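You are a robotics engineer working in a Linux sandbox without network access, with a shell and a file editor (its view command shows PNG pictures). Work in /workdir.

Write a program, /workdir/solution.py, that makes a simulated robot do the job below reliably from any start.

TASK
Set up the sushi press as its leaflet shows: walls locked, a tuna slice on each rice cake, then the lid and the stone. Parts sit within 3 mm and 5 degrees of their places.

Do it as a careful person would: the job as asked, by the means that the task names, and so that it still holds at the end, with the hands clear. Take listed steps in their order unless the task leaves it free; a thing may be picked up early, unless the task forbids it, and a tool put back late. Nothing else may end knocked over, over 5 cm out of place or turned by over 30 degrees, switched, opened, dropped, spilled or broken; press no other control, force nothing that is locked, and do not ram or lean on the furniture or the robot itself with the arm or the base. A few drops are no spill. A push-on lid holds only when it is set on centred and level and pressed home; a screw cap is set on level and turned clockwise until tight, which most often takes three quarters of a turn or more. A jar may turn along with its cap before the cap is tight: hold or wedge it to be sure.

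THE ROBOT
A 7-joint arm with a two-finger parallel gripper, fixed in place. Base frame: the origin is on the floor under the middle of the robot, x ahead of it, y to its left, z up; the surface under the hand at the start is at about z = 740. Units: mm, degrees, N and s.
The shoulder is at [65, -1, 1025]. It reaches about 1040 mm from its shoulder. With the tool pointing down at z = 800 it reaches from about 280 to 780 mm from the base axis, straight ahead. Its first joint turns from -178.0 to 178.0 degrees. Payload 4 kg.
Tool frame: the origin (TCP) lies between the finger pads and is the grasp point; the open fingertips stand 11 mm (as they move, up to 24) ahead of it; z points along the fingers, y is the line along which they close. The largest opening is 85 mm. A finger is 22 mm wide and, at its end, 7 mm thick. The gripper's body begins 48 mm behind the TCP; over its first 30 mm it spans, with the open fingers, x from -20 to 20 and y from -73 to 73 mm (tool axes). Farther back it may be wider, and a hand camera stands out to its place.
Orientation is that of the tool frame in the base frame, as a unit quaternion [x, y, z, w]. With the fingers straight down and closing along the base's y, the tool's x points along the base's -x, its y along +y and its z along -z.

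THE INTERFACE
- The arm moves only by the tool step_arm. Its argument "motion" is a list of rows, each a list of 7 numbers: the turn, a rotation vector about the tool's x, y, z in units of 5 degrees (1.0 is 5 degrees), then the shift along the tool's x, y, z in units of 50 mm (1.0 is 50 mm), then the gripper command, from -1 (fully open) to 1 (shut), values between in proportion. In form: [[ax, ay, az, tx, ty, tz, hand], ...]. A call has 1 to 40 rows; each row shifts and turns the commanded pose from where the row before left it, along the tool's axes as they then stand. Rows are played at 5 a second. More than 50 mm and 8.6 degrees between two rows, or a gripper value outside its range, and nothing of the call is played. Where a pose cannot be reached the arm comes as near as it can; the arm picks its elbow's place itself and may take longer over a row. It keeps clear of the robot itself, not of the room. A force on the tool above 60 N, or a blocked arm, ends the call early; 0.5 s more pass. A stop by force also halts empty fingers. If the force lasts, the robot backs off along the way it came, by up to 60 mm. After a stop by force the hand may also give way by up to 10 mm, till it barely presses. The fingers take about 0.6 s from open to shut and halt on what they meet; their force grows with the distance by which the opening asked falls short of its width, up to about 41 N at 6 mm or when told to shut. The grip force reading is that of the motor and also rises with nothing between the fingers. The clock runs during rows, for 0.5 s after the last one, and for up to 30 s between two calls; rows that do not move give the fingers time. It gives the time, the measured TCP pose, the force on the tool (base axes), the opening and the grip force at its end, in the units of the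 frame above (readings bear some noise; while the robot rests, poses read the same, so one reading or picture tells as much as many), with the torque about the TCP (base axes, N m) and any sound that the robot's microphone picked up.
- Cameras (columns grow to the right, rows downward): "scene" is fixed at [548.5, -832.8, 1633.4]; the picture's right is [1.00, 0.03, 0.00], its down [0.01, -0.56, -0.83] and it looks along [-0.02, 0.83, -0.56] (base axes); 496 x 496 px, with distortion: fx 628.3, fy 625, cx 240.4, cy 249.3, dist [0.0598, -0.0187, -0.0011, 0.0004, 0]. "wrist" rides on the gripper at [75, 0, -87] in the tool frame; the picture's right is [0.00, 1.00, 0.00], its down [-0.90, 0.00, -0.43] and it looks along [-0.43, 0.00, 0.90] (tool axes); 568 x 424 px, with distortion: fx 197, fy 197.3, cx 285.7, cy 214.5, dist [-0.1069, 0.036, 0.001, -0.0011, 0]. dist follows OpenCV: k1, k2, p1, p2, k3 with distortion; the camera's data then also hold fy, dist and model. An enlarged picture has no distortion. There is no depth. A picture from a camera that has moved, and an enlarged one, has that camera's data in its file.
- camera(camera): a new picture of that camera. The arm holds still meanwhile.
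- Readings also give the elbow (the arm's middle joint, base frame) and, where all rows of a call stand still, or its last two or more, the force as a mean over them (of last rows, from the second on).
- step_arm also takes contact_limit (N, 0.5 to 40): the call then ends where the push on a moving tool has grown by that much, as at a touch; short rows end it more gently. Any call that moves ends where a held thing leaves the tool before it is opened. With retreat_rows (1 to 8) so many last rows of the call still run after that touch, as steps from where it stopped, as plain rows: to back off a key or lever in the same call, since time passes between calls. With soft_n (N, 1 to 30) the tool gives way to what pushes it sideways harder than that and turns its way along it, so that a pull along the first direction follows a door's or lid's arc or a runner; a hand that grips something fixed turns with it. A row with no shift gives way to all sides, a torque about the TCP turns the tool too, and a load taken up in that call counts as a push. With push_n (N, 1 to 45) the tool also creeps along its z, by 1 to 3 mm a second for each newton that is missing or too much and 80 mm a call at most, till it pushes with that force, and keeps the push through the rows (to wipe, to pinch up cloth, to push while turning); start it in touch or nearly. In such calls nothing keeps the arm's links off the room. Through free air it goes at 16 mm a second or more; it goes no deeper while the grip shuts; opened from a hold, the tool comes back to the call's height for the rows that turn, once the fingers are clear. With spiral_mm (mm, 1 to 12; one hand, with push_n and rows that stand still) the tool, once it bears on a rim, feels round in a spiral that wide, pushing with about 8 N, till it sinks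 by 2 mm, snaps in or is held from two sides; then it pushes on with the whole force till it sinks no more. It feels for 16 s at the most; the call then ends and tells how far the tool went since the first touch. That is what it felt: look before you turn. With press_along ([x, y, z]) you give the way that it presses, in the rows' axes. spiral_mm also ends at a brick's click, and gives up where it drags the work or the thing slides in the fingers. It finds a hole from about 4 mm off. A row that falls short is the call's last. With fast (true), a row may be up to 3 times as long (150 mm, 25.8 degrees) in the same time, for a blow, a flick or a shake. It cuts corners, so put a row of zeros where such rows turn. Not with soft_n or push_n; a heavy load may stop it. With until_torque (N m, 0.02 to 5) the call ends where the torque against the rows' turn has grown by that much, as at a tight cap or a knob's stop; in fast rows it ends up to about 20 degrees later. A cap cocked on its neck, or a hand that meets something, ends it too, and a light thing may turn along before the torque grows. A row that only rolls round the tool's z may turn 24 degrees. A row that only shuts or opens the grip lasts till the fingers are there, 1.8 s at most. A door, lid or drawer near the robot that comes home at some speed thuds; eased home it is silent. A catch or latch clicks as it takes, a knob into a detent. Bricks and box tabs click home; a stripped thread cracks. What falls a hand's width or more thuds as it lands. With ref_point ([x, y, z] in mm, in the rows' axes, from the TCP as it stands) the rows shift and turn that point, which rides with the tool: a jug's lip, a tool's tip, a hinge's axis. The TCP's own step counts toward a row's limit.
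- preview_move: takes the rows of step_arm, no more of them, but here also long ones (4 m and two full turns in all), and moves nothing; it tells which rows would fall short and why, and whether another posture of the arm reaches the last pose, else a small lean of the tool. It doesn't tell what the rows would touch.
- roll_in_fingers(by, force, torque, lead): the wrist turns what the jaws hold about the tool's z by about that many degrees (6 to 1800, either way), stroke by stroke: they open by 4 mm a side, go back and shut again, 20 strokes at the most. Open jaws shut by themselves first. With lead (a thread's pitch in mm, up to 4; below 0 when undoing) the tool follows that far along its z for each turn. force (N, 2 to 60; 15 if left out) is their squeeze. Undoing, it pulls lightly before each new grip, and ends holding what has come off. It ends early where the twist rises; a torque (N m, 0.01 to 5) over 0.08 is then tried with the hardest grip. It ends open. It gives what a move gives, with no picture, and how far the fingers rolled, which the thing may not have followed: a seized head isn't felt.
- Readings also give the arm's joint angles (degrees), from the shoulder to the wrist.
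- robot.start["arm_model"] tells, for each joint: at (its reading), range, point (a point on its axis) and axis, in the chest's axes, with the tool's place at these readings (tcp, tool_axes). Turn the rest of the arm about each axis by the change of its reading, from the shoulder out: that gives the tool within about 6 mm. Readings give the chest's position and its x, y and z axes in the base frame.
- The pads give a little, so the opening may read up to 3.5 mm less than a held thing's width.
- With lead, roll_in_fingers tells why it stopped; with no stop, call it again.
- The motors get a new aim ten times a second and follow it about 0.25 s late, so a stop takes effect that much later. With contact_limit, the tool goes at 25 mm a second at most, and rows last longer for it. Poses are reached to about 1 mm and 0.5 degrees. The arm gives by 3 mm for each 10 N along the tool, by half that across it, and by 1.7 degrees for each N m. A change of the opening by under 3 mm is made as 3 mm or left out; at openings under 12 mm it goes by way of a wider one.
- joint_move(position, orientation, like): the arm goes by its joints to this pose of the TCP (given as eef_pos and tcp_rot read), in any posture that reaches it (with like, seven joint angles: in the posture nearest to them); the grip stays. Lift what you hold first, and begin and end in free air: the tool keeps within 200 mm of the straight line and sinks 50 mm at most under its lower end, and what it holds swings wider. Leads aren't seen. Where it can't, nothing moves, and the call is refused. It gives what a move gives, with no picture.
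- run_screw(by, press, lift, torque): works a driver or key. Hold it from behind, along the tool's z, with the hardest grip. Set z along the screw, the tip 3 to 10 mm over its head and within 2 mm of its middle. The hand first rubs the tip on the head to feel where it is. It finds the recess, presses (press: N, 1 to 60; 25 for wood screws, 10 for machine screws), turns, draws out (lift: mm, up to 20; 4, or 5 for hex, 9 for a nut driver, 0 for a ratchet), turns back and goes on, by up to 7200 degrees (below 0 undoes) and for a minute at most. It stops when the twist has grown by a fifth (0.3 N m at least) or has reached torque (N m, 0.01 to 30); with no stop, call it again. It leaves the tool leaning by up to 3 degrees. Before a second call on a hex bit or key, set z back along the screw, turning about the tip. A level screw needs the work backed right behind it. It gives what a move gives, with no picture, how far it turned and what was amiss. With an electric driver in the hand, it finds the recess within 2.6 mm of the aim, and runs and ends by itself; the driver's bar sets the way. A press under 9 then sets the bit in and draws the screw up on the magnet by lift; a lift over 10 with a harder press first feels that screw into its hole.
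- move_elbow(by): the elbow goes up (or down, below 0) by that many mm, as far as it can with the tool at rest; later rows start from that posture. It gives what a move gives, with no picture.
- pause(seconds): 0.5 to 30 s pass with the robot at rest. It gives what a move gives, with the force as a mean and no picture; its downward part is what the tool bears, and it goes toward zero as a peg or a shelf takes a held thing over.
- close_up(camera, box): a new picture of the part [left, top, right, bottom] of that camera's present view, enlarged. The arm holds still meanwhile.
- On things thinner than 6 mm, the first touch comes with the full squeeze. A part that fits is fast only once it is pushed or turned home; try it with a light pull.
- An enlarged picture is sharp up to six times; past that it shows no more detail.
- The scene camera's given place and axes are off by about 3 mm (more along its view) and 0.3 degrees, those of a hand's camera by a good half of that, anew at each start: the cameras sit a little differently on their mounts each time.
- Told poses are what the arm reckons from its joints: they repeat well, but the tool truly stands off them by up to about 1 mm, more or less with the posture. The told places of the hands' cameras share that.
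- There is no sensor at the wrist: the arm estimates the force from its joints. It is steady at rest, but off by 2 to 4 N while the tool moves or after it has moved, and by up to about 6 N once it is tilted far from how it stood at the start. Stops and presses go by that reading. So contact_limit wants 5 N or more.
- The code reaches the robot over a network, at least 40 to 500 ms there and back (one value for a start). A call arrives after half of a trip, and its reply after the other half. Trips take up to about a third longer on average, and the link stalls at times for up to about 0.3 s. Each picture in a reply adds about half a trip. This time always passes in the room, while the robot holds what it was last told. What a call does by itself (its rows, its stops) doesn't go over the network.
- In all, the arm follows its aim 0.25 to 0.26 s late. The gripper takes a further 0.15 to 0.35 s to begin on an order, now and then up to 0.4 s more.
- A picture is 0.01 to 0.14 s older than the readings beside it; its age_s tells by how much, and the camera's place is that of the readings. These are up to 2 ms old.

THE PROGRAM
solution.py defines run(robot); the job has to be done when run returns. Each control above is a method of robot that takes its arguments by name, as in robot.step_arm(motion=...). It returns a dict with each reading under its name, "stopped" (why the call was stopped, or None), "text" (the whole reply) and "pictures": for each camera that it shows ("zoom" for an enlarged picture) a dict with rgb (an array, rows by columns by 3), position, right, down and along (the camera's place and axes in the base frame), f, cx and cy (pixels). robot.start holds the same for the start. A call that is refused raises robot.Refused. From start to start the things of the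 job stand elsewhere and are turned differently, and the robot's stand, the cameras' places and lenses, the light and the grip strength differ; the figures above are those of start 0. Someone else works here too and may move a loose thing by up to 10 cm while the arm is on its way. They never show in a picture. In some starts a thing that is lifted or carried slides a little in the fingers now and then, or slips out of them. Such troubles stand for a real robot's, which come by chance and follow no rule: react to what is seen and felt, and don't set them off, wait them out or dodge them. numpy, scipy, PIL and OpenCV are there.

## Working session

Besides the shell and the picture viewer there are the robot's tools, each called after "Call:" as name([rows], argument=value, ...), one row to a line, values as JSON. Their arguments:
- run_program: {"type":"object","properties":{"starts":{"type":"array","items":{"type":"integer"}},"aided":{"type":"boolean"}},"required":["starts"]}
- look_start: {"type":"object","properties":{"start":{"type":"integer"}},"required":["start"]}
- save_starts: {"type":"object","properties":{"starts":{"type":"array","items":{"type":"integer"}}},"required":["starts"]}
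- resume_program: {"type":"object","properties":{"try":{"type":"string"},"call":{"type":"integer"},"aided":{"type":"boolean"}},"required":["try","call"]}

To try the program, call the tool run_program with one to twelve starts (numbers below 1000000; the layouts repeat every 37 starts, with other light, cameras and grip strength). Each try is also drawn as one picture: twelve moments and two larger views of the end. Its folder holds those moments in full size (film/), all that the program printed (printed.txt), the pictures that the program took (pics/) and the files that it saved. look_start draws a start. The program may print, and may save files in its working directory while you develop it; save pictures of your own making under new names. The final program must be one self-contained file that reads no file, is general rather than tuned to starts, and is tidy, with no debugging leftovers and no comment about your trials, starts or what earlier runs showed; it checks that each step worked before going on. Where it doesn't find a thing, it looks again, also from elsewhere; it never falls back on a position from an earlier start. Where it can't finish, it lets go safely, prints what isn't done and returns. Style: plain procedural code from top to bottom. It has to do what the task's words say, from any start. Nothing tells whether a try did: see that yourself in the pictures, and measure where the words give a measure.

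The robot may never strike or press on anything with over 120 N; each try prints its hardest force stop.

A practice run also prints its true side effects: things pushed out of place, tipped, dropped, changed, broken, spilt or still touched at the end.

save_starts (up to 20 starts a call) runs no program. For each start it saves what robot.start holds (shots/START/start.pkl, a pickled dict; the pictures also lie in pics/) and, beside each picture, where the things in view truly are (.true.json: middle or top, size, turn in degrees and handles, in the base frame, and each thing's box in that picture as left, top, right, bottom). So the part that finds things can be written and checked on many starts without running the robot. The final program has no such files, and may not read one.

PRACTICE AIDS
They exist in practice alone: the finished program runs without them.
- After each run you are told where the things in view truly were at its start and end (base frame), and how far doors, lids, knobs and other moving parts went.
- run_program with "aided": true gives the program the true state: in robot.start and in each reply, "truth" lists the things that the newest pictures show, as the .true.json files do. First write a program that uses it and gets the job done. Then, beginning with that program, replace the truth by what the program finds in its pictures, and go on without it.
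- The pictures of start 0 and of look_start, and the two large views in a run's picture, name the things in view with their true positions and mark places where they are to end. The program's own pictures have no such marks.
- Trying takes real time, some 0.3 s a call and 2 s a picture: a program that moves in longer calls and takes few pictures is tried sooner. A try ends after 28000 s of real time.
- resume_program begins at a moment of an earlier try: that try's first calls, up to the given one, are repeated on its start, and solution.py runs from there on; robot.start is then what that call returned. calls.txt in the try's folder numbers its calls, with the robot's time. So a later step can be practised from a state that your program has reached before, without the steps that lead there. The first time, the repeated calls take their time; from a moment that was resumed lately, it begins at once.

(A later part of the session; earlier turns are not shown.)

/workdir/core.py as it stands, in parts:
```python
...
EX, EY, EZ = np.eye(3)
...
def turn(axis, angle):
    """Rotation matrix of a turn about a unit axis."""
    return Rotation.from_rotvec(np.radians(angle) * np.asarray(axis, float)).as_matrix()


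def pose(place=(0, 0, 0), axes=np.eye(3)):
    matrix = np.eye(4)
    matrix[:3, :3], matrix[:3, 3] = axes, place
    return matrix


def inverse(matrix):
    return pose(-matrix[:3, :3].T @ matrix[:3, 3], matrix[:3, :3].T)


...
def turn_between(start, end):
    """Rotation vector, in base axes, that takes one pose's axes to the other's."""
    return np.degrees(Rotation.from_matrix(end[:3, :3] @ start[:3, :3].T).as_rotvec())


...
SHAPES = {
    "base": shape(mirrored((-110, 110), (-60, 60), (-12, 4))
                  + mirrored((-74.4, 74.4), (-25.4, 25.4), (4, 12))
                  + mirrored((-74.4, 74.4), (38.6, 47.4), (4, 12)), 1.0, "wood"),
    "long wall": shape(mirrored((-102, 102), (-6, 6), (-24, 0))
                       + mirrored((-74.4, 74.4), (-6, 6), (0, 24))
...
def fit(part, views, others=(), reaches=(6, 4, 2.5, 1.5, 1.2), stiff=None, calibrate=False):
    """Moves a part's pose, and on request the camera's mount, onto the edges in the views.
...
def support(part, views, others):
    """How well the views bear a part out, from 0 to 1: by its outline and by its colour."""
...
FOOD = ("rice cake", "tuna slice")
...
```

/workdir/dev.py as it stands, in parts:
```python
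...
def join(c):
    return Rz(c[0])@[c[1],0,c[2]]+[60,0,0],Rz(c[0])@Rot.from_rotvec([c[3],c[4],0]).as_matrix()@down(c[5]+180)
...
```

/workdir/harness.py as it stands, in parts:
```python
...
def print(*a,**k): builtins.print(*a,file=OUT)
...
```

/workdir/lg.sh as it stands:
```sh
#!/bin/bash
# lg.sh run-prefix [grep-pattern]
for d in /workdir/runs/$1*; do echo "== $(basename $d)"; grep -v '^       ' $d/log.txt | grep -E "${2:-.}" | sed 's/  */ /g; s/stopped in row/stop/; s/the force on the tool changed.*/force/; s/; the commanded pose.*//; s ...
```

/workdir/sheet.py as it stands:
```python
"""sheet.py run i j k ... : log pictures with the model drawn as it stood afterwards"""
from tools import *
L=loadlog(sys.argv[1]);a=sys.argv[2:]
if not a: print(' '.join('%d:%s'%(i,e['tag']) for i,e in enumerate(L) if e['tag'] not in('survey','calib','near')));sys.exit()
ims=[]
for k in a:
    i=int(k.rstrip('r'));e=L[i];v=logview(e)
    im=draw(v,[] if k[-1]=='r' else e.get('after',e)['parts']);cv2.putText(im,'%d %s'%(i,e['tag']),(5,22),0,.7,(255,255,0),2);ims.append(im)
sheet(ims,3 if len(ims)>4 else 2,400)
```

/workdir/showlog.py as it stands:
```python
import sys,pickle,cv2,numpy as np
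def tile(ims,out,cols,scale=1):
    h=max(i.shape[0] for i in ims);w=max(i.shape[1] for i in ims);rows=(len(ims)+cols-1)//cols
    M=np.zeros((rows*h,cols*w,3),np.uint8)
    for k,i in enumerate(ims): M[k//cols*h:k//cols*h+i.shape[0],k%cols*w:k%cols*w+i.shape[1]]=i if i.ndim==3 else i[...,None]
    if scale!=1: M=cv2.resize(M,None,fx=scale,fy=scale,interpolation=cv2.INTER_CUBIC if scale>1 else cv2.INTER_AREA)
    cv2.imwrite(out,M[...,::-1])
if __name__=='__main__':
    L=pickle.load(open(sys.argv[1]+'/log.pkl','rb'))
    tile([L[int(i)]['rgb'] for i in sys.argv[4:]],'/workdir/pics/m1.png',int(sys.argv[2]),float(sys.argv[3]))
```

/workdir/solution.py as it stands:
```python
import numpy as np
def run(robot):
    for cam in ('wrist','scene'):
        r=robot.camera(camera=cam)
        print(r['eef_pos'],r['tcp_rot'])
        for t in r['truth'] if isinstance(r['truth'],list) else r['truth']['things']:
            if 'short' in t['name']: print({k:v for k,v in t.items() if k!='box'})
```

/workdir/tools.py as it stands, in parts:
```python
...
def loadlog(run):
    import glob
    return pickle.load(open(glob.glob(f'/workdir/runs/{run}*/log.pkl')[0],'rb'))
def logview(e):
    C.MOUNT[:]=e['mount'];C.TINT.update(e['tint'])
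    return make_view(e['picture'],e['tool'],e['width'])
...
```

```bash
cd /workdir; cat tools.py; sed -n 160,250p runs/018_start0/calls.txt | cut -c1-200
```

```text
import pickle,json,sys,os,numpy as np,cv2
sys.path.insert(0,'/workdir')
import core as C
from core import *
from showlog import tile
np.set_printoptions(suppress=True,precision=2,linewidth=200)
KIND={'press base':'base','long press wall':'long wall','short press wall':'short wall','press lid':'lid','press stone':'stone','rice cake':'rice cake','tuna slice':'tuna slice'}
def truth(s):
    T={}
    for c in ('scene','wrist'):
        for t in json.load(open(f'/workdir/shots/{s%37}/pics/000_{c}.true.json'))['things']:
            if t['name'] in KIND: T[(t['name'],tuple(t['centre']))]=t
    return [dict(kind=KIND[t['name']],pose=pose(t['centre'],turn(EZ,t['yaw'])),tilt=t['tilt']) for t in T.values()]
def oldview(P): return make_view(P,pose(*P['tool']) if P['cam']=='wrist' else None,P['width'])
def draw(view,parts,up=1):
    im=np.clip(view['rgb'],0,255).astype(np.uint8)
    im=cv2.resize(im,None,fx=up,fy=up,interpolation=cv2.INTER_CUBIC)
    for p in parts:
        pts,al,ol=edges_in(view,p,parts)[:3]
        for (u,v),o in zip((project(view,pts)[0]+.5)*up-.5,ol):
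            cv2.circle(im,(int(u*16),int(v*16)),14,(0,255,0) if o>.5 else (255,0,255),-1,cv2.LINE_AA,4)
    return im
def desc(T):
    R=T[:3,:3];return '%s yaw %.2f tilt %.2f'%(T[:3,3],heading(R[:,0]),np.degrees(np.arccos(np.clip(R[2,2],-1,1))))
def edge_report(part,views,others,reach=2.5):
    E=SHAPES[part['kind']]['edges'];G={}
    for v in views:
        pts,al,ol,idx=edges_in(v,part,others)
        if len(pts)<4: continue
        gap,st,pull,loc=match_edges(v,pts,al,SHAPES[part['kind']]['colour'],reach)
        way=pull@camera_of(v)[:3,:3].T@part['pose'][:3,:3]
        for i,g,s,w,o in zip(idx,gap,st,way,ol):
            p,d,a,b=E[i];k=int(np.argmax(d))
            key=('xyz'[k],)+tuple(float(abs(p[j]) if j<2 else p[j]) for j in range(3) if j!=k)
            ax=[j for j in range(3) if j!=k]
            if s>0.03: G.setdefault(key,[]).append([w[j]*(np.sign(p[j]) if j<2 else 1) for j in ax]+[g,o>.5])
    for k,v in sorted(G.items()):
        v=np.array(v);out=''
        for nm,m in (('outl',v[:,3]>0),('crease',v[:,3]==0)):
            if m.sum()<8: continue
            A=v[m,:2];b=v[m,2];x=np.zeros(2)
            for it in range(10):
                w=1/(1+((b-A@x)/(0.4 if it>3 else 1))**2)**2;x=np.linalg.solve((A.T*w)@A+np.eye(2)*.5,(A.T*w)@b)
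            out+=' %s n=%d -> %s sd %.2f'%(nm,m.sum(),x+k[1:],np.median(abs(b-A@x)))
        if out: print('  ',k,out)
def loadviews(path): return [make_view(*x) for x in pickle.load(open(path,'rb'))]
def loadlog(run):
    import glob
    return pickle.load(open(glob.glob(f'/workdir/runs/{run}*/log.pkl')[0],'rb'))
def logview(e):
    C.MOUNT[:]=e['mount'];C.TINT.update(e['tint'])
    return make_view(e['picture'],e['tool'],e['width'])
def sheet(ims,cols=3,h=420,out='/tmp/a.png'):
    ims=[cv2.resize(i,None,fx=min(h/i.shape[0],1.35*h/i.shape[1]),fy=min(h/i.shape[0],1.35*h/i.shape[1]),interpolation=cv2.INTER_AREA) for i in ims]
    w=max(i.shape[1] for i in ims);M=np.zeros((h*((len(ims)+cols-1)//cols),w*cols,3),np.uint8)
    for k,i in enumerate(ims): M[k//cols*h:k//cols*h+i.shape[0],k%cols*w:k%cols*w+i.shape[1]]=i[:h]
    cv2.imwrite(out,M[...,::-1])
160 263.0 s close_up
161 268.2 s step_arm
162 268.3 s close_up
163 270.5 s step_arm
164 270.7 s close_up
165 276.6 s step_arm
166 276.8 s close_up
167 277.8 s step_arm
168 280.2 s step_arm
169 281.5 s step_arm
170 282.8 s step_arm
171 287.6 s step_arm
172 287.8 s close_up
173 289.0 s step_arm
174 289.1 s close_up
175 290.3 s step_arm
176 291.1 s step_arm
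177 292.0 s step_arm
178 292.9 s step_arm
179 295.3 s step_arm
180 296.5 s step_arm
181 296.7 s close_up
182 297.8 s step_arm
183 298.7 s step_arm
184 299.6 s step_arm
185 300.5 s step_arm
186 302.9 s step_arm
187 304.2 s step_arm
188 304.4 s close_up
189 304.8 s close_up
190 309.9 s step_arm
191 312.0 s step_arm
192 313.3 s step_arm
193 314.7 s step_arm
194 318.2 s step_arm
195 318.3 s close_up
196 320.5 s step_arm
197 320.7 s close_up
198 322.4 s step_arm
199 322.5 s close_up
200 324.7 s step_arm
201 324.9 s close_up
202 329.4 s step_arm
203 329.5 s close_up
204 331.4 s step_arm
205 331.6 s close_up
206 333.9 s step_arm
207 334.0 s close_up
208 335.0 s step_arm
209 335.8 s step_arm
210 336.7 s step_arm
211 337.6 s step_arm
212 340.1 s step_arm
213 341.4 s step_arm
214 342.6 s step_arm
215 347.3 s step_arm
216 348.2 s step_arm
217 348.4 s close_up
218 349.4 s step_arm
219 350.3 s step_arm
220 351.1 s step_arm
221 352.0 s step_arm
222 354.9 s step_arm
223 356.4 s step_arm
224 356.5 s close_up
225 357.6 s step_arm
226 357.7 s close_up
227 358.7 s step_arm
228 359.6 s step_arm
229 360.5 s step_arm
230 361.3 s step_arm
231 364.4 s step_arm
232 365.7 s step_arm
233 367.2 s step_arm
234 367.3 s close_up
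235 371.4 s step_arm
236 371.6 s close_up
237 373.1 s step_arm
238 373.3 s close_up
239 380.1 s step_arm
240 380.3 s close_up
241 381.4 s step_arm
242 383.9 s step_arm
243 385.1 s step_arm
244 386.4 s step_arm
245 395.1 s step_arm
246 395.2 s close_up
247 396.2 s step_arm
248 396.4 s close_up
249 397.5 s step_arm
250 398.4 s step_arm
```

```bash
cd /workdir && cat > exp2.py <<'E'
import numpy as np
def run(robot):
    s=robot.start;print(s.get('eef_pos'),s.get('tcp_rot'))
    for cam in ('wrist',):
        r=robot.camera(camera=cam)
        for t in r['truth'] if isinstance(r['truth'],list) else r['truth']['things']:
            if 'short' in t['name']: print({k:v for k,v in t.items() if k!='box'})
E
cp exp2.py solution.py; ./lg.sh 018_start0 '.' 230 | sed -n '30,110p'
```

```text
[ 144.8] opening 0 -> 48.1 40.6
[ 151.5] STOP stop 25: the held thing left the tool
Trying again: stop 25: the held thing left the tool
[ 151.5] in hand False s0.00 slid(tool) [0. 0. 0.] [0. 0. 0.] w 32.0 f 2.2 
[ 153.4] opening 46.0 -> 46.4 0.1
[ 164.2] look_near [565.09 406.85 876.38] cpu 2
[ 164.2] missing []
[ 174.2] inspect short wall True [150.38 607.47 770.6 ] yaw 128.20 tilt 7.48 s0.97
[ 174.2] plan True cpu 0.0 cost 2.8 width 12 open 30 release 24 lift 0.0 grip [-0. 0. 26.5] from [ 82. 616. 797. -6. 5. 46.] to [ 47. 515. 806. 0. 0. 94.]
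[ 183.5] feel short 0.08 side [ 0.09 1.13 -0.21] F [-0.7, 0.7, 0.5] 
[ 183.5] hover [149.9 607.76 770.52] yaw 128.04 tilt 7.48 s0.95 
[ 184.8] opening 0 -> 12.1 41.0
[ 189.1] STOP stop 12: the held thing left the tool
Trying again: stop 12: the held thing left the tool
[ 190.4] opening 14.0 -> 14.0 0.0
[ 201.7] press True [358.7 314.97 752.07] yaw 51.13 tilt 0.01 s0.85
[ 201.7] look_near [362.02 448.6 847.69] cpu 3
[ 201.7] missing []
[ 210.2] inspect short wall True [303.27 482.56 761.69] yaw -45.80 tilt 90.00 s0.90
[ 210.2] plan False cpu 3.2 cost 23.2 width 48 open 66 release 60 lift 0.0 grip [-12.99 12.99 0. ] from [ 65. 545. 775. -42. 16. 70.] to [ 37. 638. 803. 18. -41. 23.]
[ 222.4] feel short 0.73 side [ 0.6 -0.46 -0.29] F [1.2, 4.1, 1.7] 
[ 222.4] hover [302.74 483.72 761.42] yaw -45.85 tilt 89.99 s0.91 
[ 224.3] opening 0 -> 48.1 41.3
[ 231.4] in hand True s0.84 slid(tool) [-1.1 -0. 0.14] [ 0.02 -0.16 -0.01] w 48.1 f 38.7 
[ 236.2] feel short 4.43 side [-0.71 -1.06 -4.77] F [0.2, -0.5, 5.7] 
[ 237.7] opening 60 -> 59.6 0.1
[ 244.2] inspect short wall True [579.74 393.85 790.88] yaw -143.89 tilt 90.00 s0.96
[ 244.2] plan True cpu 0.1 cost 11.8 width 12 open 30 release 24 lift 0.0 grip [ 0.9 0. 27.1] from [ 39. 642. 790. -42. -17. 112.] to [ 47. 515. 807. 45. 3. 94.]
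Trying again: the short wall isn't where it was
[ 262.8] look_near [579.48 394.12 790.87] cpu 3
[ 262.8] missing []
[ 270.5] inspect short wall True [584.43 386.86 790.33] yaw 33.62 tilt 90.00 s0.94
[ 270.5] plan True cpu 0.1 cost 11.9 width 12 open 30 release 24 lift 0.0 grip [-0.9 0. 27.1] from [ 39. 640. 789. -41. -19. 115.] to [ 47. 515. 807. 45. 3. 94.]
[ 280.2] feel short -0.80 side [-0.11 0.27 0.92] F [-0.8, 2.1, 0.8] 
[ 280.2] hover [584.81 387.02 790.32] yaw 64.67 tilt 90.00 s0.63 
[ 281.5] opening 0 -> 12.1 40.4
[ 287.6] in hand True s0.67 slid(tool) [ 0.52 -0.05 6.19] [ 0.01 -0. -0.04] w 12.1 f 40.6 
[ 287.6] press True [359.76 315.15 751.99] yaw 51.09 tilt 0.00 s0.91
[ 289.0] in hand True s0.67 slid(tool) [-0.28 -0.01 -0.23] [-0. 0.12 -0.01] w 12.1 f 40.5 
[ 289.0] press True [360.07 315.21 752. ] yaw 51.10 tilt 0.00 s0.97
[ 295.3] feel short 23.26 side [ 0.39 -0.2 -23.27] F [0.8, 0.1, 0.6] stop 9: force
[ 296.5] in hand True s0.68 slid(tool) [-0.13 0. -0.15] [ 0.01 0.12 -0. ] w 12.1 f 41.1 
[ 296.5] press True [359.96 314.85 752. ] yaw 51.10 tilt 0.00 s0.97
[ 302.9] feel short 22.68 side [ 0.07 -0.29 -22.68] F [2.1, 0.7, -0.8] stop 9: force
[ 304.2] in hand True s0.80 slid(tool) [-0.17 -0. 5.49] [ 0.01 0.21 -0.01] w 12.1 f 40.5 
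[ 304.2] press True [360. 315.35 752. ] yaw 51.06 tilt 0.00 s0.97
Trying again: the short wall doesn't go into its place
[ 304.2] in hand True s0.77 slid(tool) [ 0.02 -0.01 -0.19] [ 0.01 0.14 -0.02] w 12.1 f 40.5 
[ 312.0] feel short 0.37 side [-0.25 0.17 -0.37] F [0.9, -1.6, -0.7] 
[ 313.3] opening 26.1 -> 25.6 0.0
[ 324.7] look_near [578.91 391.8 759.39] cpu 3
[ 324.7] missing []
[ 331.4] inspect short wall True [574.44 385.56 764.73] yaw 50.87 tilt 0.00 s0.86
[ 331.4] plan True cpu 0.0 cost 2.7 width 12 open 30 release 24 lift 0.0 grip [-0. 0. 26.5] from [ 37. 643. 791. -0. 0. 14.] to [ 47. 516. 806. -0. -0. 94.]
[ 340.1] feel short -0.63 side [-0.21 -0.06 0.63] F [0.0, 0.5, -0.3] 
[ 340.1] hover [575.08 385.84 764.73] yaw 50.83 tilt 0.00 s0.95 
[ 341.4] opening 0 -> 12.1 41.2
[ 348.2] in hand True s0.80 slid(tool) [ 0.93 -0.05 0.28] [ 0.01 0.08 -0.04] w 12.1 f 40.3 
[ 348.2] press True [359.51 314.48 751.92] yaw 51.09 tilt 0.00 s0.89
[ 354.9] feel short 9.60 side [-0.85 -0.52 -9.62] F [0.9, 1.1, 1.2] stop 11: force
[ 356.4] in hand True s0.87 slid(tool) [-0.09 -0. 6.13] [ 0.01 -0.04 -0.03] w 12.1 f 40.0 
[ 356.4] press True [359.45 314.19 751.92] yaw 50.89 tilt 0.01 s0.91
[ 357.6] in hand True s0.88 slid(tool) [ 0.41 0.15 -0.24] [0.03 0.12 0.11] w 12.1 f 40.9 
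[ 357.6] press True [359.64 314.32 751.94] yaw 50.82 tilt 0.00 s0.92
[ 364.4] feel short 3.80 side [-0.23 0.07 -3.8 ] F [0.6, -0.6, 1.3] stop 11: force
[ 365.7] opening 24 -> 23.6 0.1
[ 367.2] press True [359.76 314.2 751.91] yaw 51.05 tilt 0.01 s0.88
[ 367.2] SITS 2 short wall True rel [81.27 -0.84 28.2 ] rot [-0.04 0.12 89.9 ] s0.94
[ 373.1] inspect short wall True [497.91 565.36 764.9 ] yaw 103.58 tilt 180.00 s0.96
[ 373.1] plan False cpu 0.5 cost 23.8 width 12 open 30 release 24 lift 0.0 grip [-13.1 0. -27.1] from [ 51. 707. 792. 36. -28. -128.] to [ 35. 647. 803. 45. -4. 85.]
[ 383.9] feel short -0.84 side [ 0.37 -0.36 0.76] F [2.1, -0.2, 0.5] 
[ 383.9] hover [498.16 564.3 764.86] yaw 103.29 tilt 180.00 s0.95 
[ 385.1] opening 0 -> 12.1 41.5
[ 395.1] in hand True s0.86 slid(tool) [-0.13 -0.14 6.05] [-0.08 -0.83 -0.09] w 12.1 f 40.9 
[ 396.2] in hand True s0.86 slid(tool) [-0.17 -0.02 -0.25] [ 0. -0.25 -0.03] w 12.1 f 40.8 
[ 401.2] feel short 2.83 side [-0.1 -0.88 -2.95] F [1.5, -0.1, 3.0] 
[ 402.9] opening 24 -> 23.6 0.0
[ 410.7] inspect short wall True [581.16 387.34 790.64] yaw -147.28 tilt 90.00 s0.97
[ 410.7] plan True cpu 0.0 cost 11.5 width 12 open 30 release 24 lift 0.0 grip [-7.59 0. 28.13] from [ 39. 653. 798. -52. 7. 82.] to [ 46. 353. 808. -37. -3. -85.]
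Trying again: the short wall isn't where it was
[ 427.4] look_near [581.24 387.62 790.63] cpu 3
```

Call:
resume_program(try="018_start0", call=171, aided=true)

```text
start 0: the program ran to its end; ended at 288 s after 1 calls; force stops 0; side effects: press end0 is still touched; picture: runs/020_start0/film.png
truly, at the start (base frame, mm): press base middle [359.0, 315.0, 752.0], turned -129.0 degrees; long press wall middle [259.0, 648.0, 772.0], turned -45.0 degrees; short press wall middle [150.0, 608.0, 770.0], turned 128.0 degrees; long press wall middle [270.0, 541.0, 772.0], turned -46.0 degrees; short press wall middle [433.0, 511.0, 746.0], turned 114.0 degrees; rice cake middle [491.0, 114.0, 754.0], turned -41.0 degrees; tuna slice middle [551.0, 62.0, 749.0], turned -41.0 degrees; rice cake middle [538.0, 168.0, 754.0], turned -41.0 degrees; tuna slice middle [598.0, 116.0, 749.0], turned -41.0 degrees; rice cake middle [585.0, 223.0, 754.0], turned -41.0 degrees; tuna slice middle [645.0, 171.0, 749.0], turned -41.0 degrees; press lid middle [91.0, 522.0, 765.0], turned -30.0 degrees; press stone middle [219.0, 358.0, 770.0], turned 100.0 degrees; draining board middle [231.0, 503.0, 747.0], turned -46.0 degrees; grinder nut middle [13.0, 734.0, 893.0], turned -45.0 degrees; grinder head middle [13.0, 734.0, 865.0], turned -45.0 degrees
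truly, at the end (base frame, mm): press base middle [359.0, 315.0, 752.0], turned -129.0 degrees; long press wall middle [383.0, 295.0, 780.0], turned -129.0 degrees; short press wall middle [409.0, 379.0, 844.0], turned -39.0 degrees; long press wall middle [334.0, 335.0, 780.0], turned -129.0 degrees; short press wall middle [498.0, 565.0, 764.0], turned -77.0 degrees; rice cake middle [491.0, 114.0, 754.0], turned -41.0 degrees; tuna slice middle [551.0, 62.0, 749.0], turned -41.0 degrees; rice cake middle [538.0, 168.0, 754.0], turned -41.0 degrees; tuna slice middle [598.0, 116.0, 749.0], turned -41.0 degrees; rice cake middle [585.0, 223.0, 754.0], turned -41.0 degrees; tuna slice middle [645.0, 171.0, 749.0], turned -41.0 degrees; press lid middle [89.0, 519.0, 765.0], turned -31.0 degrees; press stone middle [215.0, 354.0, 770.0], turned 99.0 degrees; draining board middle [229.0, 499.0, 747.0], turned -47.0 degrees; sushi plate middle [568.0, 142.0, 744.0], turned -41.0 degrees; box leaflet middle [567.0, 694.0, 873.0], turned -45.0 degrees
[408.1, 379.7, 870.9] [0.308, 0.872, 0.126, -0.36]
{'name': 'short press wall', 'centre': [409.0, 379.0, 844.0], 'size': [100.0, 12.0, 48.0], 'yaw': -39.0, 'tilt': 1, 'foot_top_z': [820.0, 869.0]}
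{'name': 'short press wall', 'centre': [498.0, 565.0, 764.0], 'size': [100.0, 12.0, 48.0], 'yaw': -77.0, 'tilt': 180, 'foot_top_z': [740.0, 788.0]}
```

```bash
cd /workdir && python3 sheet.py 018_start0
```

```text
0: 1: 20:inspect 21:inspect 22:hover 23:put 24:sits 25:inspect 26:inspect 27:hover 28:put 29:sits 30:inspect 31:inspect 32:hover 33:put 38:inspect 39:inspect 40:hover 45:inspect 46:inspect 47:hover 48:put 49:inspect 50:inspect 51:hover 56:inspect 57:inspect 58:hover 59:put 60:put 61:put 62:put 63:put 68:inspect 69:inspect 70:hover 71:put 72:put 73:put 74:sits 75:inspect 76:inspect 77:hover 78:put 79:put 80:inspect 81:inspect 82:hover 87:inspect 88:inspect 89:hover
```

Call:
resume_program(try="018_start0", call=245, aided=true)

```text
start 0: the program ran to its end; ended at 397 s after 1 calls; force stops 0; side effects: press end1 is still touched; picture: runs/021_start0/film.png
truly, at the start (base frame, mm): press base middle [359.0, 315.0, 752.0], turned -129.0 degrees; long press wall middle [259.0, 648.0, 772.0], turned -45.0 degrees; short press wall middle [150.0, 608.0, 770.0], turned 128.0 degrees; long press wall middle [270.0, 541.0, 772.0], turned -46.0 degrees; short press wall middle [433.0, 511.0, 746.0], turned 114.0 degrees; rice cake middle [491.0, 114.0, 754.0], turned -41.0 degrees; tuna slice middle [551.0, 62.0, 749.0], turned -41.0 degrees; rice cake middle [538.0, 168.0, 754.0], turned -41.0 degrees; tuna slice middle [598.0, 116.0, 749.0], turned -41.0 degrees; rice cake middle [585.0, 223.0, 754.0], turned -41.0 degrees; tuna slice middle [645.0, 171.0, 749.0], turned -41.0 degrees; press lid middle [91.0, 522.0, 765.0], turned -30.0 degrees; press stone middle [219.0, 358.0, 770.0], turned 100.0 degrees; draining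 board middle [231.0, 503.0, 747.0], turned -46.0 degrees; grinder nut middle [13.0, 734.0, 893.0], turned -45.0 degrees; grinder head middle [13.0, 734.0, 865.0], turned -45.0 degrees
truly, at the end (base frame, mm): press base middle [359.0, 315.0, 752.0], turned -129.0 degrees; long press wall middle [383.0, 295.0, 780.0], turned -129.0 degrees; short press wall middle [412.0, 376.0, 804.0], turned -39.0 degrees; long press wall middle [334.0, 335.0, 780.0], turned -129.0 degrees; short press wall middle [569.0, 407.0, 822.0], turned -102.0 degrees; rice cake middle [491.0, 114.0, 754.0], turned -41.0 degrees; tuna slice middle [551.0, 62.0, 749.0], turned -41.0 degrees; rice cake middle [538.0, 168.0, 754.0], turned -41.0 degrees; tuna slice middle [598.0, 116.0, 749.0], turned -41.0 degrees; rice cake middle [585.0, 223.0, 754.0], turned -41.0 degrees; tuna slice middle [645.0, 171.0, 749.0], turned -41.0 degrees; press lid middle [89.0, 519.0, 765.0], turned -31.0 degrees; press stone middle [215.0, 354.0, 770.0], turned 99.0 degrees; sushi plate middle [568.0, 142.0, 744.0], turned -41.0 degrees; press leaflet middle [874.0, 387.0, 873.0], turned -45.0 degrees; box leaflet middle [567.0, 694.0, 873.0], turned -45.0 degrees
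[591.5, 368.5, 833.5] [0.461, 0.8, 0.191, -0.332]
{'name': 'short press wall', 'centre': [412.0, 376.0, 804.0], 'size': [100.0, 12.0, 48.0], 'yaw': -39.0, 'tilt': 0, 'foot_top_z': [780.0, 828.0]}
{'name': 'short press wall', 'centre': [569.0, 407.0, 822.0], 'size': [100.0, 12.0, 48.0], 'yaw': -103.0, 'tilt': 90, 'foot_top_z': [772.0, 872.0]}
```

```bash
cd /workdir && ls runs/018_start0 | grep -v '^o0' | head -30; python3 sheet.py 018_start0 59r 59 63 71r 72 74
```

```text
calls.txt
film
film.png
log.pkl
log.txt
pics
plan022.pkl
plan027.pkl
plan032.pkl
plan040.pkl
plan047.pkl
plan051.pkl
plan058.pkl
plan070.pkl
plan077.pkl
plan082.pkl
plan089.pkl
printed.txt
solution.py
work.pkl
```

View /tmp/a.png

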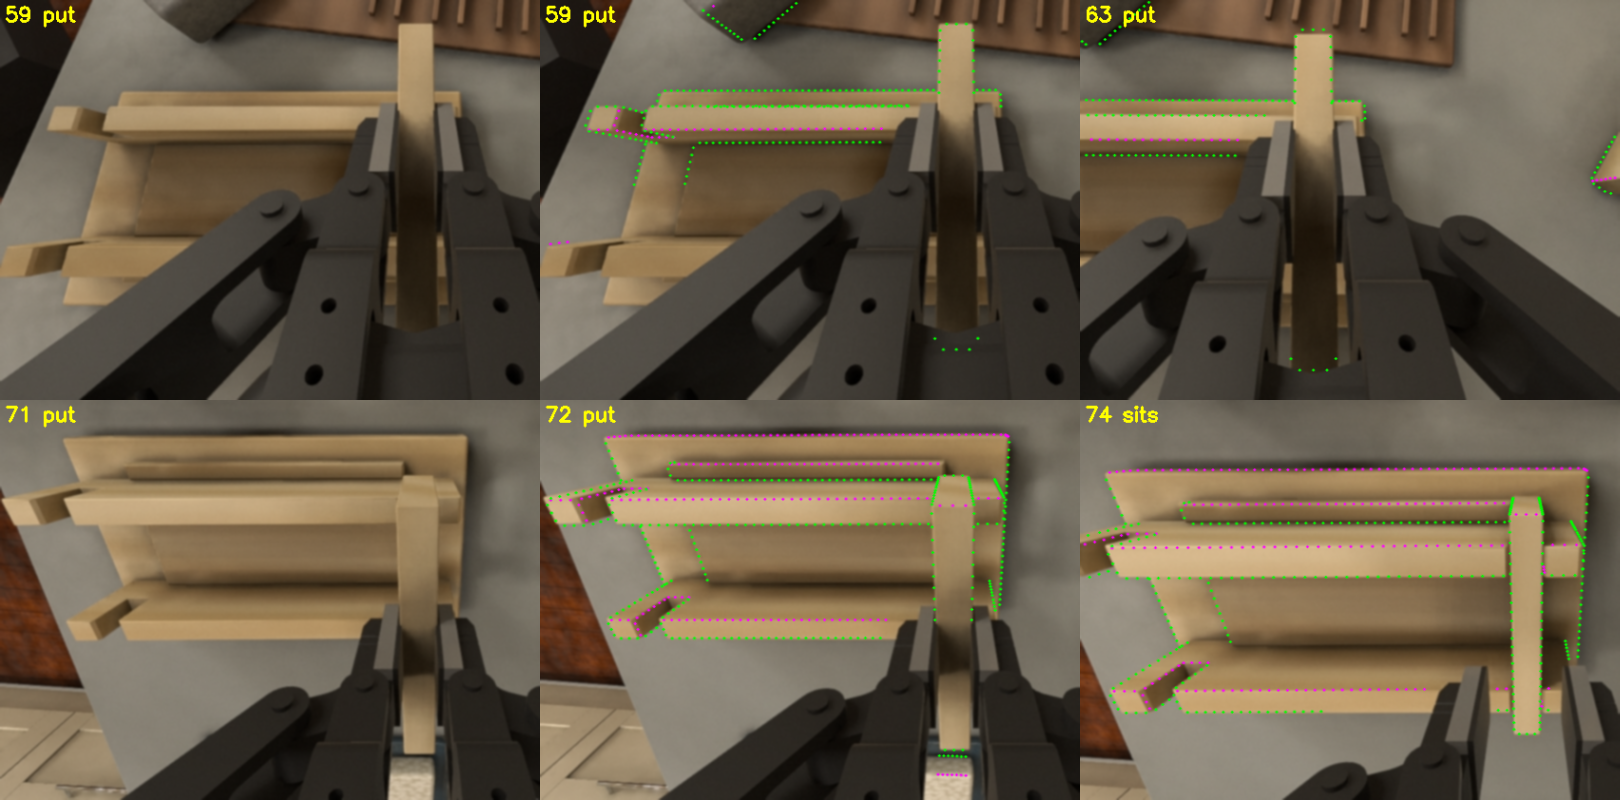

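```bash
cd /workdir
cat > t9.py <<'E'
from tools import *
import time
for run in sys.argv[1:]:
  L=loadlog(run)
  for i,e in enumerate(L):
    if e['tag']!='put': continue
    v=logview(e);parts=e['parts']
    c=[p for p in parts if 'grip' in p and 'step' not in p and np.linalg.norm((v['tool']@inverse(p['grip']))[:3,3]-p['pose'][:3,3])<1]
    if not c: continue
    part=c[0];others=[p for p in parts if p is not part]
    closing = abs(part["grip"][:3, 1])
    squash = closing * (1 - v["width"] / 2 / (closing @ SHAPES[part["kind"]]["half"]))
    turns = [3.5] * 3 if part["kind"] in FOOD else 0.5 + 3 * closing
    out=[];t=time.time()
    for swing,slide in [(0,0),(0,6),(0,12),(8,0),(-8,0),(8,6),(-8,6)]:
        slid = pose(slide * EZ, turn(EY, swing)) @ inverse(part["grip"])
        trial = {"kind": part["kind"], "pose": v["tool"] @ slid,"squash": squash * (part["kind"] in FOOD)}
        fit(trial, [v], others, (4, 2.5, 1.5, 1, 0.8), [*turns, *(3 - 2.5 * closing)])
        T=inverse(v['tool'])@trial['pose'];T0=inverse(part['grip'])
        out.append('%.2f(%.1f %.1f %.0f)'%(support(trial,[v],others),*(T-T0)[[0,2],3],turn_between(T0,T)[1]))
    print(i,part['kind'][:6],' '.join(out))
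E
export OMP_NUM_THREADS=1 OPENBLAS_NUM_THREADS=1; python3 t9.py 018_start0 018_start1
```

```text
23 long w 0.77(-0.2 0.2 0) 0.79(0.1 5.8 1) 0.72(-0.6 11.5 -1) 0.69(3.7 0.4 9) 0.67(-3.2 -0.4 -8) 0.73(2.9 5.0 7) 0.61(-4.5 5.2 -8)
28 long w 0.78(-1.0 0.3 0) 0.84(0.4 5.7 1) 0.70(-0.9 11.4 -1) 0.74(3.8 0.4 8) 0.69(-3.3 -0.3 -8) 0.77(2.7 4.8 6) 0.61(-3.3 5.7 -8)
33 short  0.00(0.2 -0.1 -1) 0.00(-0.6 5.8 1) 0.00(0.4 12.1 -0) 0.00(5.2 0.4 6) 0.00(-3.8 -0.2 -7) 0.00(4.1 6.0 7) 0.00(-2.7 6.1 -8)
48 short  0.84(-1.1 0.1 -0) 0.39(-0.2 5.8 2) 0.00(-1.0 11.1 -1) 0.45(4.3 0.4 7) 0.26(-3.6 -0.3 -7) 0.69(2.8 5.8 7) 0.00(-2.4 6.4 -7)
59 short  0.51(0.0 -0.0 0) 0.67(0.5 6.2 -0) 0.91(-0.2 11.7 0) 0.65(2.3 2.5 8) 0.54(-2.3 -3.0 -8) 0.60(2.7 8.7 8) 0.54(-2.3 3.0 -8)
60 short  0.67(-0.3 -0.2 0) 0.61(0.1 5.9 0) 0.56(0.0 12.0 0) 0.72(3.7 2.8 8) 0.54(-3.1 -3.0 -8) 0.57(3.7 8.4 8) 0.73(-3.0 3.3 -8)
61 short  0.68(-0.1 -0.2 0) 0.61(0.1 5.9 0) 0.54(0.0 12.0 0) 0.73(3.6 2.7 8) 0.54(-3.1 -3.1 -8) 0.57(3.6 8.5 8) 0.72(-3.0 3.2 -8)
62 short  0.67(0.1 -0.1 0) 0.80(-0.2 5.5 0) 0.54(0.0 12.0 0) 0.71(3.7 3.0 8) 0.54(-3.1 -3.1 -8) 0.54(3.6 8.5 8) 0.58(-3.1 2.9 -8)
63 short  0.77(0.0 -0.2 0) 0.53(0.0 6.0 0) 0.56(-0.0 12.0 0) 0.57(4.4 2.5 8) 0.54(-3.9 -3.2 -8) 0.53(4.4 8.5 8) 0.59(-3.9 2.9 -8)
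71 short  0.80(0.9 0.3 0) 0.83(0.1 5.9 0) 0.78(-0.6 11.9 -0) 0.66(3.6 -0.1 8) 0.70(-3.5 -0.2 -8) 0.66(3.7 5.9 8) 0.62(-3.6 5.7 -8)
72 short  0.77(-0.2 0.1 0) 0.87(-0.1 6.1 -0) 0.77(-0.2 11.7 0) 0.77(3.2 -0.9 7) 0.70(-3.4 0.0 -8) 0.64(3.6 5.8 8) 0.64(-3.6 5.7 -8)
73 short  0.88(0.4 -0.2 0) 0.79(-0.4 6.0 -0) 0.75(-0.3 11.9 0) 0.62(4.5 -0.4 8) 0.65(-4.6 -0.2 -8) 0.61(4.4 5.5 8) 0.68(-4.0 6.3 -8)
78 short  0.70(0.4 -0.1 -1) 0.86(-0.1 6.1 -1) 0.67(-0.9 11.4 -1) 0.76(4.5 -1.3 7) 0.68(-3.6 1.2 -8) 0.71(4.0 5.0 8) 0.79(-3.5 7.4 -7)
79 short  0.86(-0.2 -0.3 -0) 0.69(-0.9 5.2 -0) 0.54(-1.2 11.3 1) 0.69(4.3 -1.2 9) 0.73(-3.4 1.0 -9) 0.83(4.5 4.0 8) 0.73(-5.3 6.5 -7)
23 long w 0.85(0.3 0.4 0) 0.84(0.1 4.8 -1) 0.80(0.2 11.5 -1) 0.83(3.0 0.6 9) 0.73(-3.7 -0.7 -8) 0.83(2.9 5.2 6) 0.70(-4.0 5.3 -8)
28 long w 0.88(0.1 0.2 0) 0.84(-0.0 5.0 -1) 0.84(0.0 11.4 -1) 0.75(3.9 0.2 9) 0.74(-3.9 -0.7 -8) 0.82(3.0 5.1 6) 0.72(-4.1 5.2 -8)
33 short  0.93(0.0 -0.0 0) 0.81(-0.0 5.8 0) 0.68(-0.2 12.0 -0) 0.68(3.4 0.1 8) 0.67(-3.0 -0.5 -8) 0.66(3.3 5.6 8) 0.76(-3.3 6.2 -8)
38 short  0.87(-0.0 0.3 -0) 0.74(0.1 5.8 0) 0.68(0.2 12.0 0) 0.67(3.6 -0.0 8) 0.66(-2.9 -0.3 -8) 0.64(3.5 5.7 8) 0.72(-3.1 6.2 -8)
43 rice c 0.85(0.8 0.2 -0) 0.70(-1.3 5.2 -0) 0.25(0.0 11.9 -0) 0.65(1.8 -0.7 8) 0.35(-3.2 -0.3 -8) 0.47(3.0 5.7 8) 0.65(-1.9 5.9 -8)
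48 rice c 0.83(-0.1 -0.1 -0) 0.54(-2.2 5.0 0) 0.30(0.0 11.9 0) 0.61(1.1 -1.1 8) 0.84(-0.7 0.7 -8) 0.36(3.4 5.8 8) 0.68(-2.8 5.8 -8)
53 rice c 0.84(0.1 0.7 0) 0.65(-1.8 5.1 0) 0.31(-0.1 11.9 0) 0.83(1.5 -1.3 8) 0.39(-2.5 -0.1 -8) 0.50(2.8 5.2 8) 0.71(-2.7 5.5 -8)
58 tuna s 0.94(0.1 0.3 -0) 0.60(-0.3 5.6 -0) 0.16(0.0 12.1 0) 0.65(2.6 -0.1 8) 0.63(-2.1 0.3 -8) 0.52(2.6 5.8 8) 0.74(-3.0 5.2 -8)
63 tuna s 0.94(0.1 0.1 -0) 0.46(-0.1 5.4 -0) 0.30(-0.3 11.7 -0) 0.63(2.9 -0.3 8) 0.55(-2.3 0.4 -8) 0.42(2.9 5.5 8) 0.71(-3.3 5.4 -8)
68 tuna s 0.94(0.1 0.3 0) 0.58(-0.1 5.7 -0) 0.10(-0.0 12.0 0) 0.79(2.7 0.0 8) 0.63(-2.2 0.4 -8) 0.52(2.6 5.5 8) 0.73(-3.1 5.3 -8)
73 lid 0.88(0.2 0.6 -0) 0.54(-1.6 5.2 -0) 0.53(1.9 12.6 1) 0.67(0.2 -0.8 8) 0.59(-4.6 -0.9 -9) 0.46(3.6 6.0 8) 0.45(-1.1 6.7 -7)
78 stone 0.89(0.2 -0.2 -0) 0.69(-0.3 5.8 0) 0.48(-0.1 12.0 -0) 0.47(2.7 -0.4 8) 0.43(-2.5 -0.3 -8) 0.47(2.8 5.5 8) 0.60(-0.6 6.5 -7)
```

```bash
cd /workdir && ./lg.sh 018_start0 '.' 200 | sed -n '1,30p'; ls runs/020_start0/pics | tail -3; ls runs/018_start0/pics | sed -n '115,125p'
```

```text
== 018_start0
[ 28.1] missing []
[ 63.9] mount [-0.12 0.13 0.04 0.55 0.56 0.53] base [358.81 314.85 752. ] yaw 51.04 tilt 0.07
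[ 72.6] inspect long wall True [270.58 541.63 772.94] yaw 134.34 tilt 0.01 s0.94
[ 72.6] plan True cpu 0.6 cost 2.5 width 12 open 30 release 24 lift 0.0 grip [-0. 0. 26.5] from [ 69. 581. 799. 0. 0. 66.] to [ 51. 433. 806. -0. -0. 0.]
[ 82.2] feel short 0.25 side [-0.34 0.03 -0.25] F [0.1, -0.7, 1.5] 
[ 82.2] hover [270.56 541.83 772.95] yaw 134.23 tilt 0.01 s0.94 
[ 83.5] opening 0 -> 12.1 40.5
[ 89.2] in hand True s0.77 slid(tool) [-0.19 -0.04 0.22] [-0. 0.27 -0. ] w 12.1 f 40.7 
[ 89.2] press True [358.97 314.83 751.95] yaw 51.02 tilt 0.00 s0.97
[ 94.7] feel short 3.68 side [-0.3 -0.26 -3.69] F [1.3, 0.2, 0.4] stop 3: force
[ 96.0] opening 24 -> 23.6 0.1
[ 97.4] press True [358.64 315.2 751.84] yaw 50.99 tilt 0.00 s0.94
[ 97.4] SITS 0 long wall True rel [ 0.67 31.99 28.01] rot [0.07 0.02 0.11] s0.96
[ 102.5] inspect long wall True [258.82 648.8 772.58] yaw 135.02 tilt 0.00 s0.95
[ 102.5] plan True cpu 0.0 cost 2.5 width 12 open 30 release 24 lift 0.0 grip [-0. 0. 26.5] from [ 73. 679. 799. -0. -0. 62.] to [ 42. 438. 806. -0. 0. 9.]
[ 111.6] feel short 0.02 side [-0.09 -0.32 -0.02] F [1.0, 0.3, 2.0] 
[ 111.6] hover [258.61 648.98 772.58] yaw 134.90 tilt 0.01 s0.95 
[ 112.9] opening 0 -> 12.1 40.9
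[ 119.7] in hand True s0.78 slid(tool) [-1.03 -0.09 0.31] [-0.02 0.12 -0.09] w 12.1 f 40.7 
[ 119.7] press True [358.96 314.7 751.93] yaw 51.14 tilt 0.00 s0.94
[ 124.6] feel short 3.55 side [ 0.17 0.09 -3.55] F [-1.0, 0.2, 2.3] stop 3: force
[ 125.8] opening 24 -> 23.6 0.0
[ 127.3] press True [358.86 314.69 751.98] yaw 51.21 tilt 0.00 s0.84
[ 127.3] SITS 1 long wall True rel [ 0.34 -31.28 27.99] rot [ 0.05 0.16 -0.11] s0.96
[ 132.0] inspect short wall True [433.39 511.09 746.79] yaw 114.23 tilt 90.00 s0.93
[ 132.0] plan False cpu 1.4 cost 25.5 width 48 open 66 release 60 lift 0.0 grip [-14.78 19.26 0. ] from [ 53. 626. 766. 33. -18. -118.] to [ 36. 632. 805. 21. -48. 24.]
[ 143.0] feel short -0.76 side [0.52 0.14 0.89] F [0.3, 0.2, 0.2] 
[ 143.0] hover [433.45 510.22 746.73] yaw 114.23 tilt 90.00 s0.93 
[ 144.8] opening 0 -> 48.1 40.6
204_wrist.json
204_wrist.png
193_zoom.json
193_zoom.png
196_zoom.json
196_zoom.png
202_zoom.json
202_zoom.png
204_zoom.json
204_zoom.png
212_zoom.json
212_zoom.png
219_zoom.json
```

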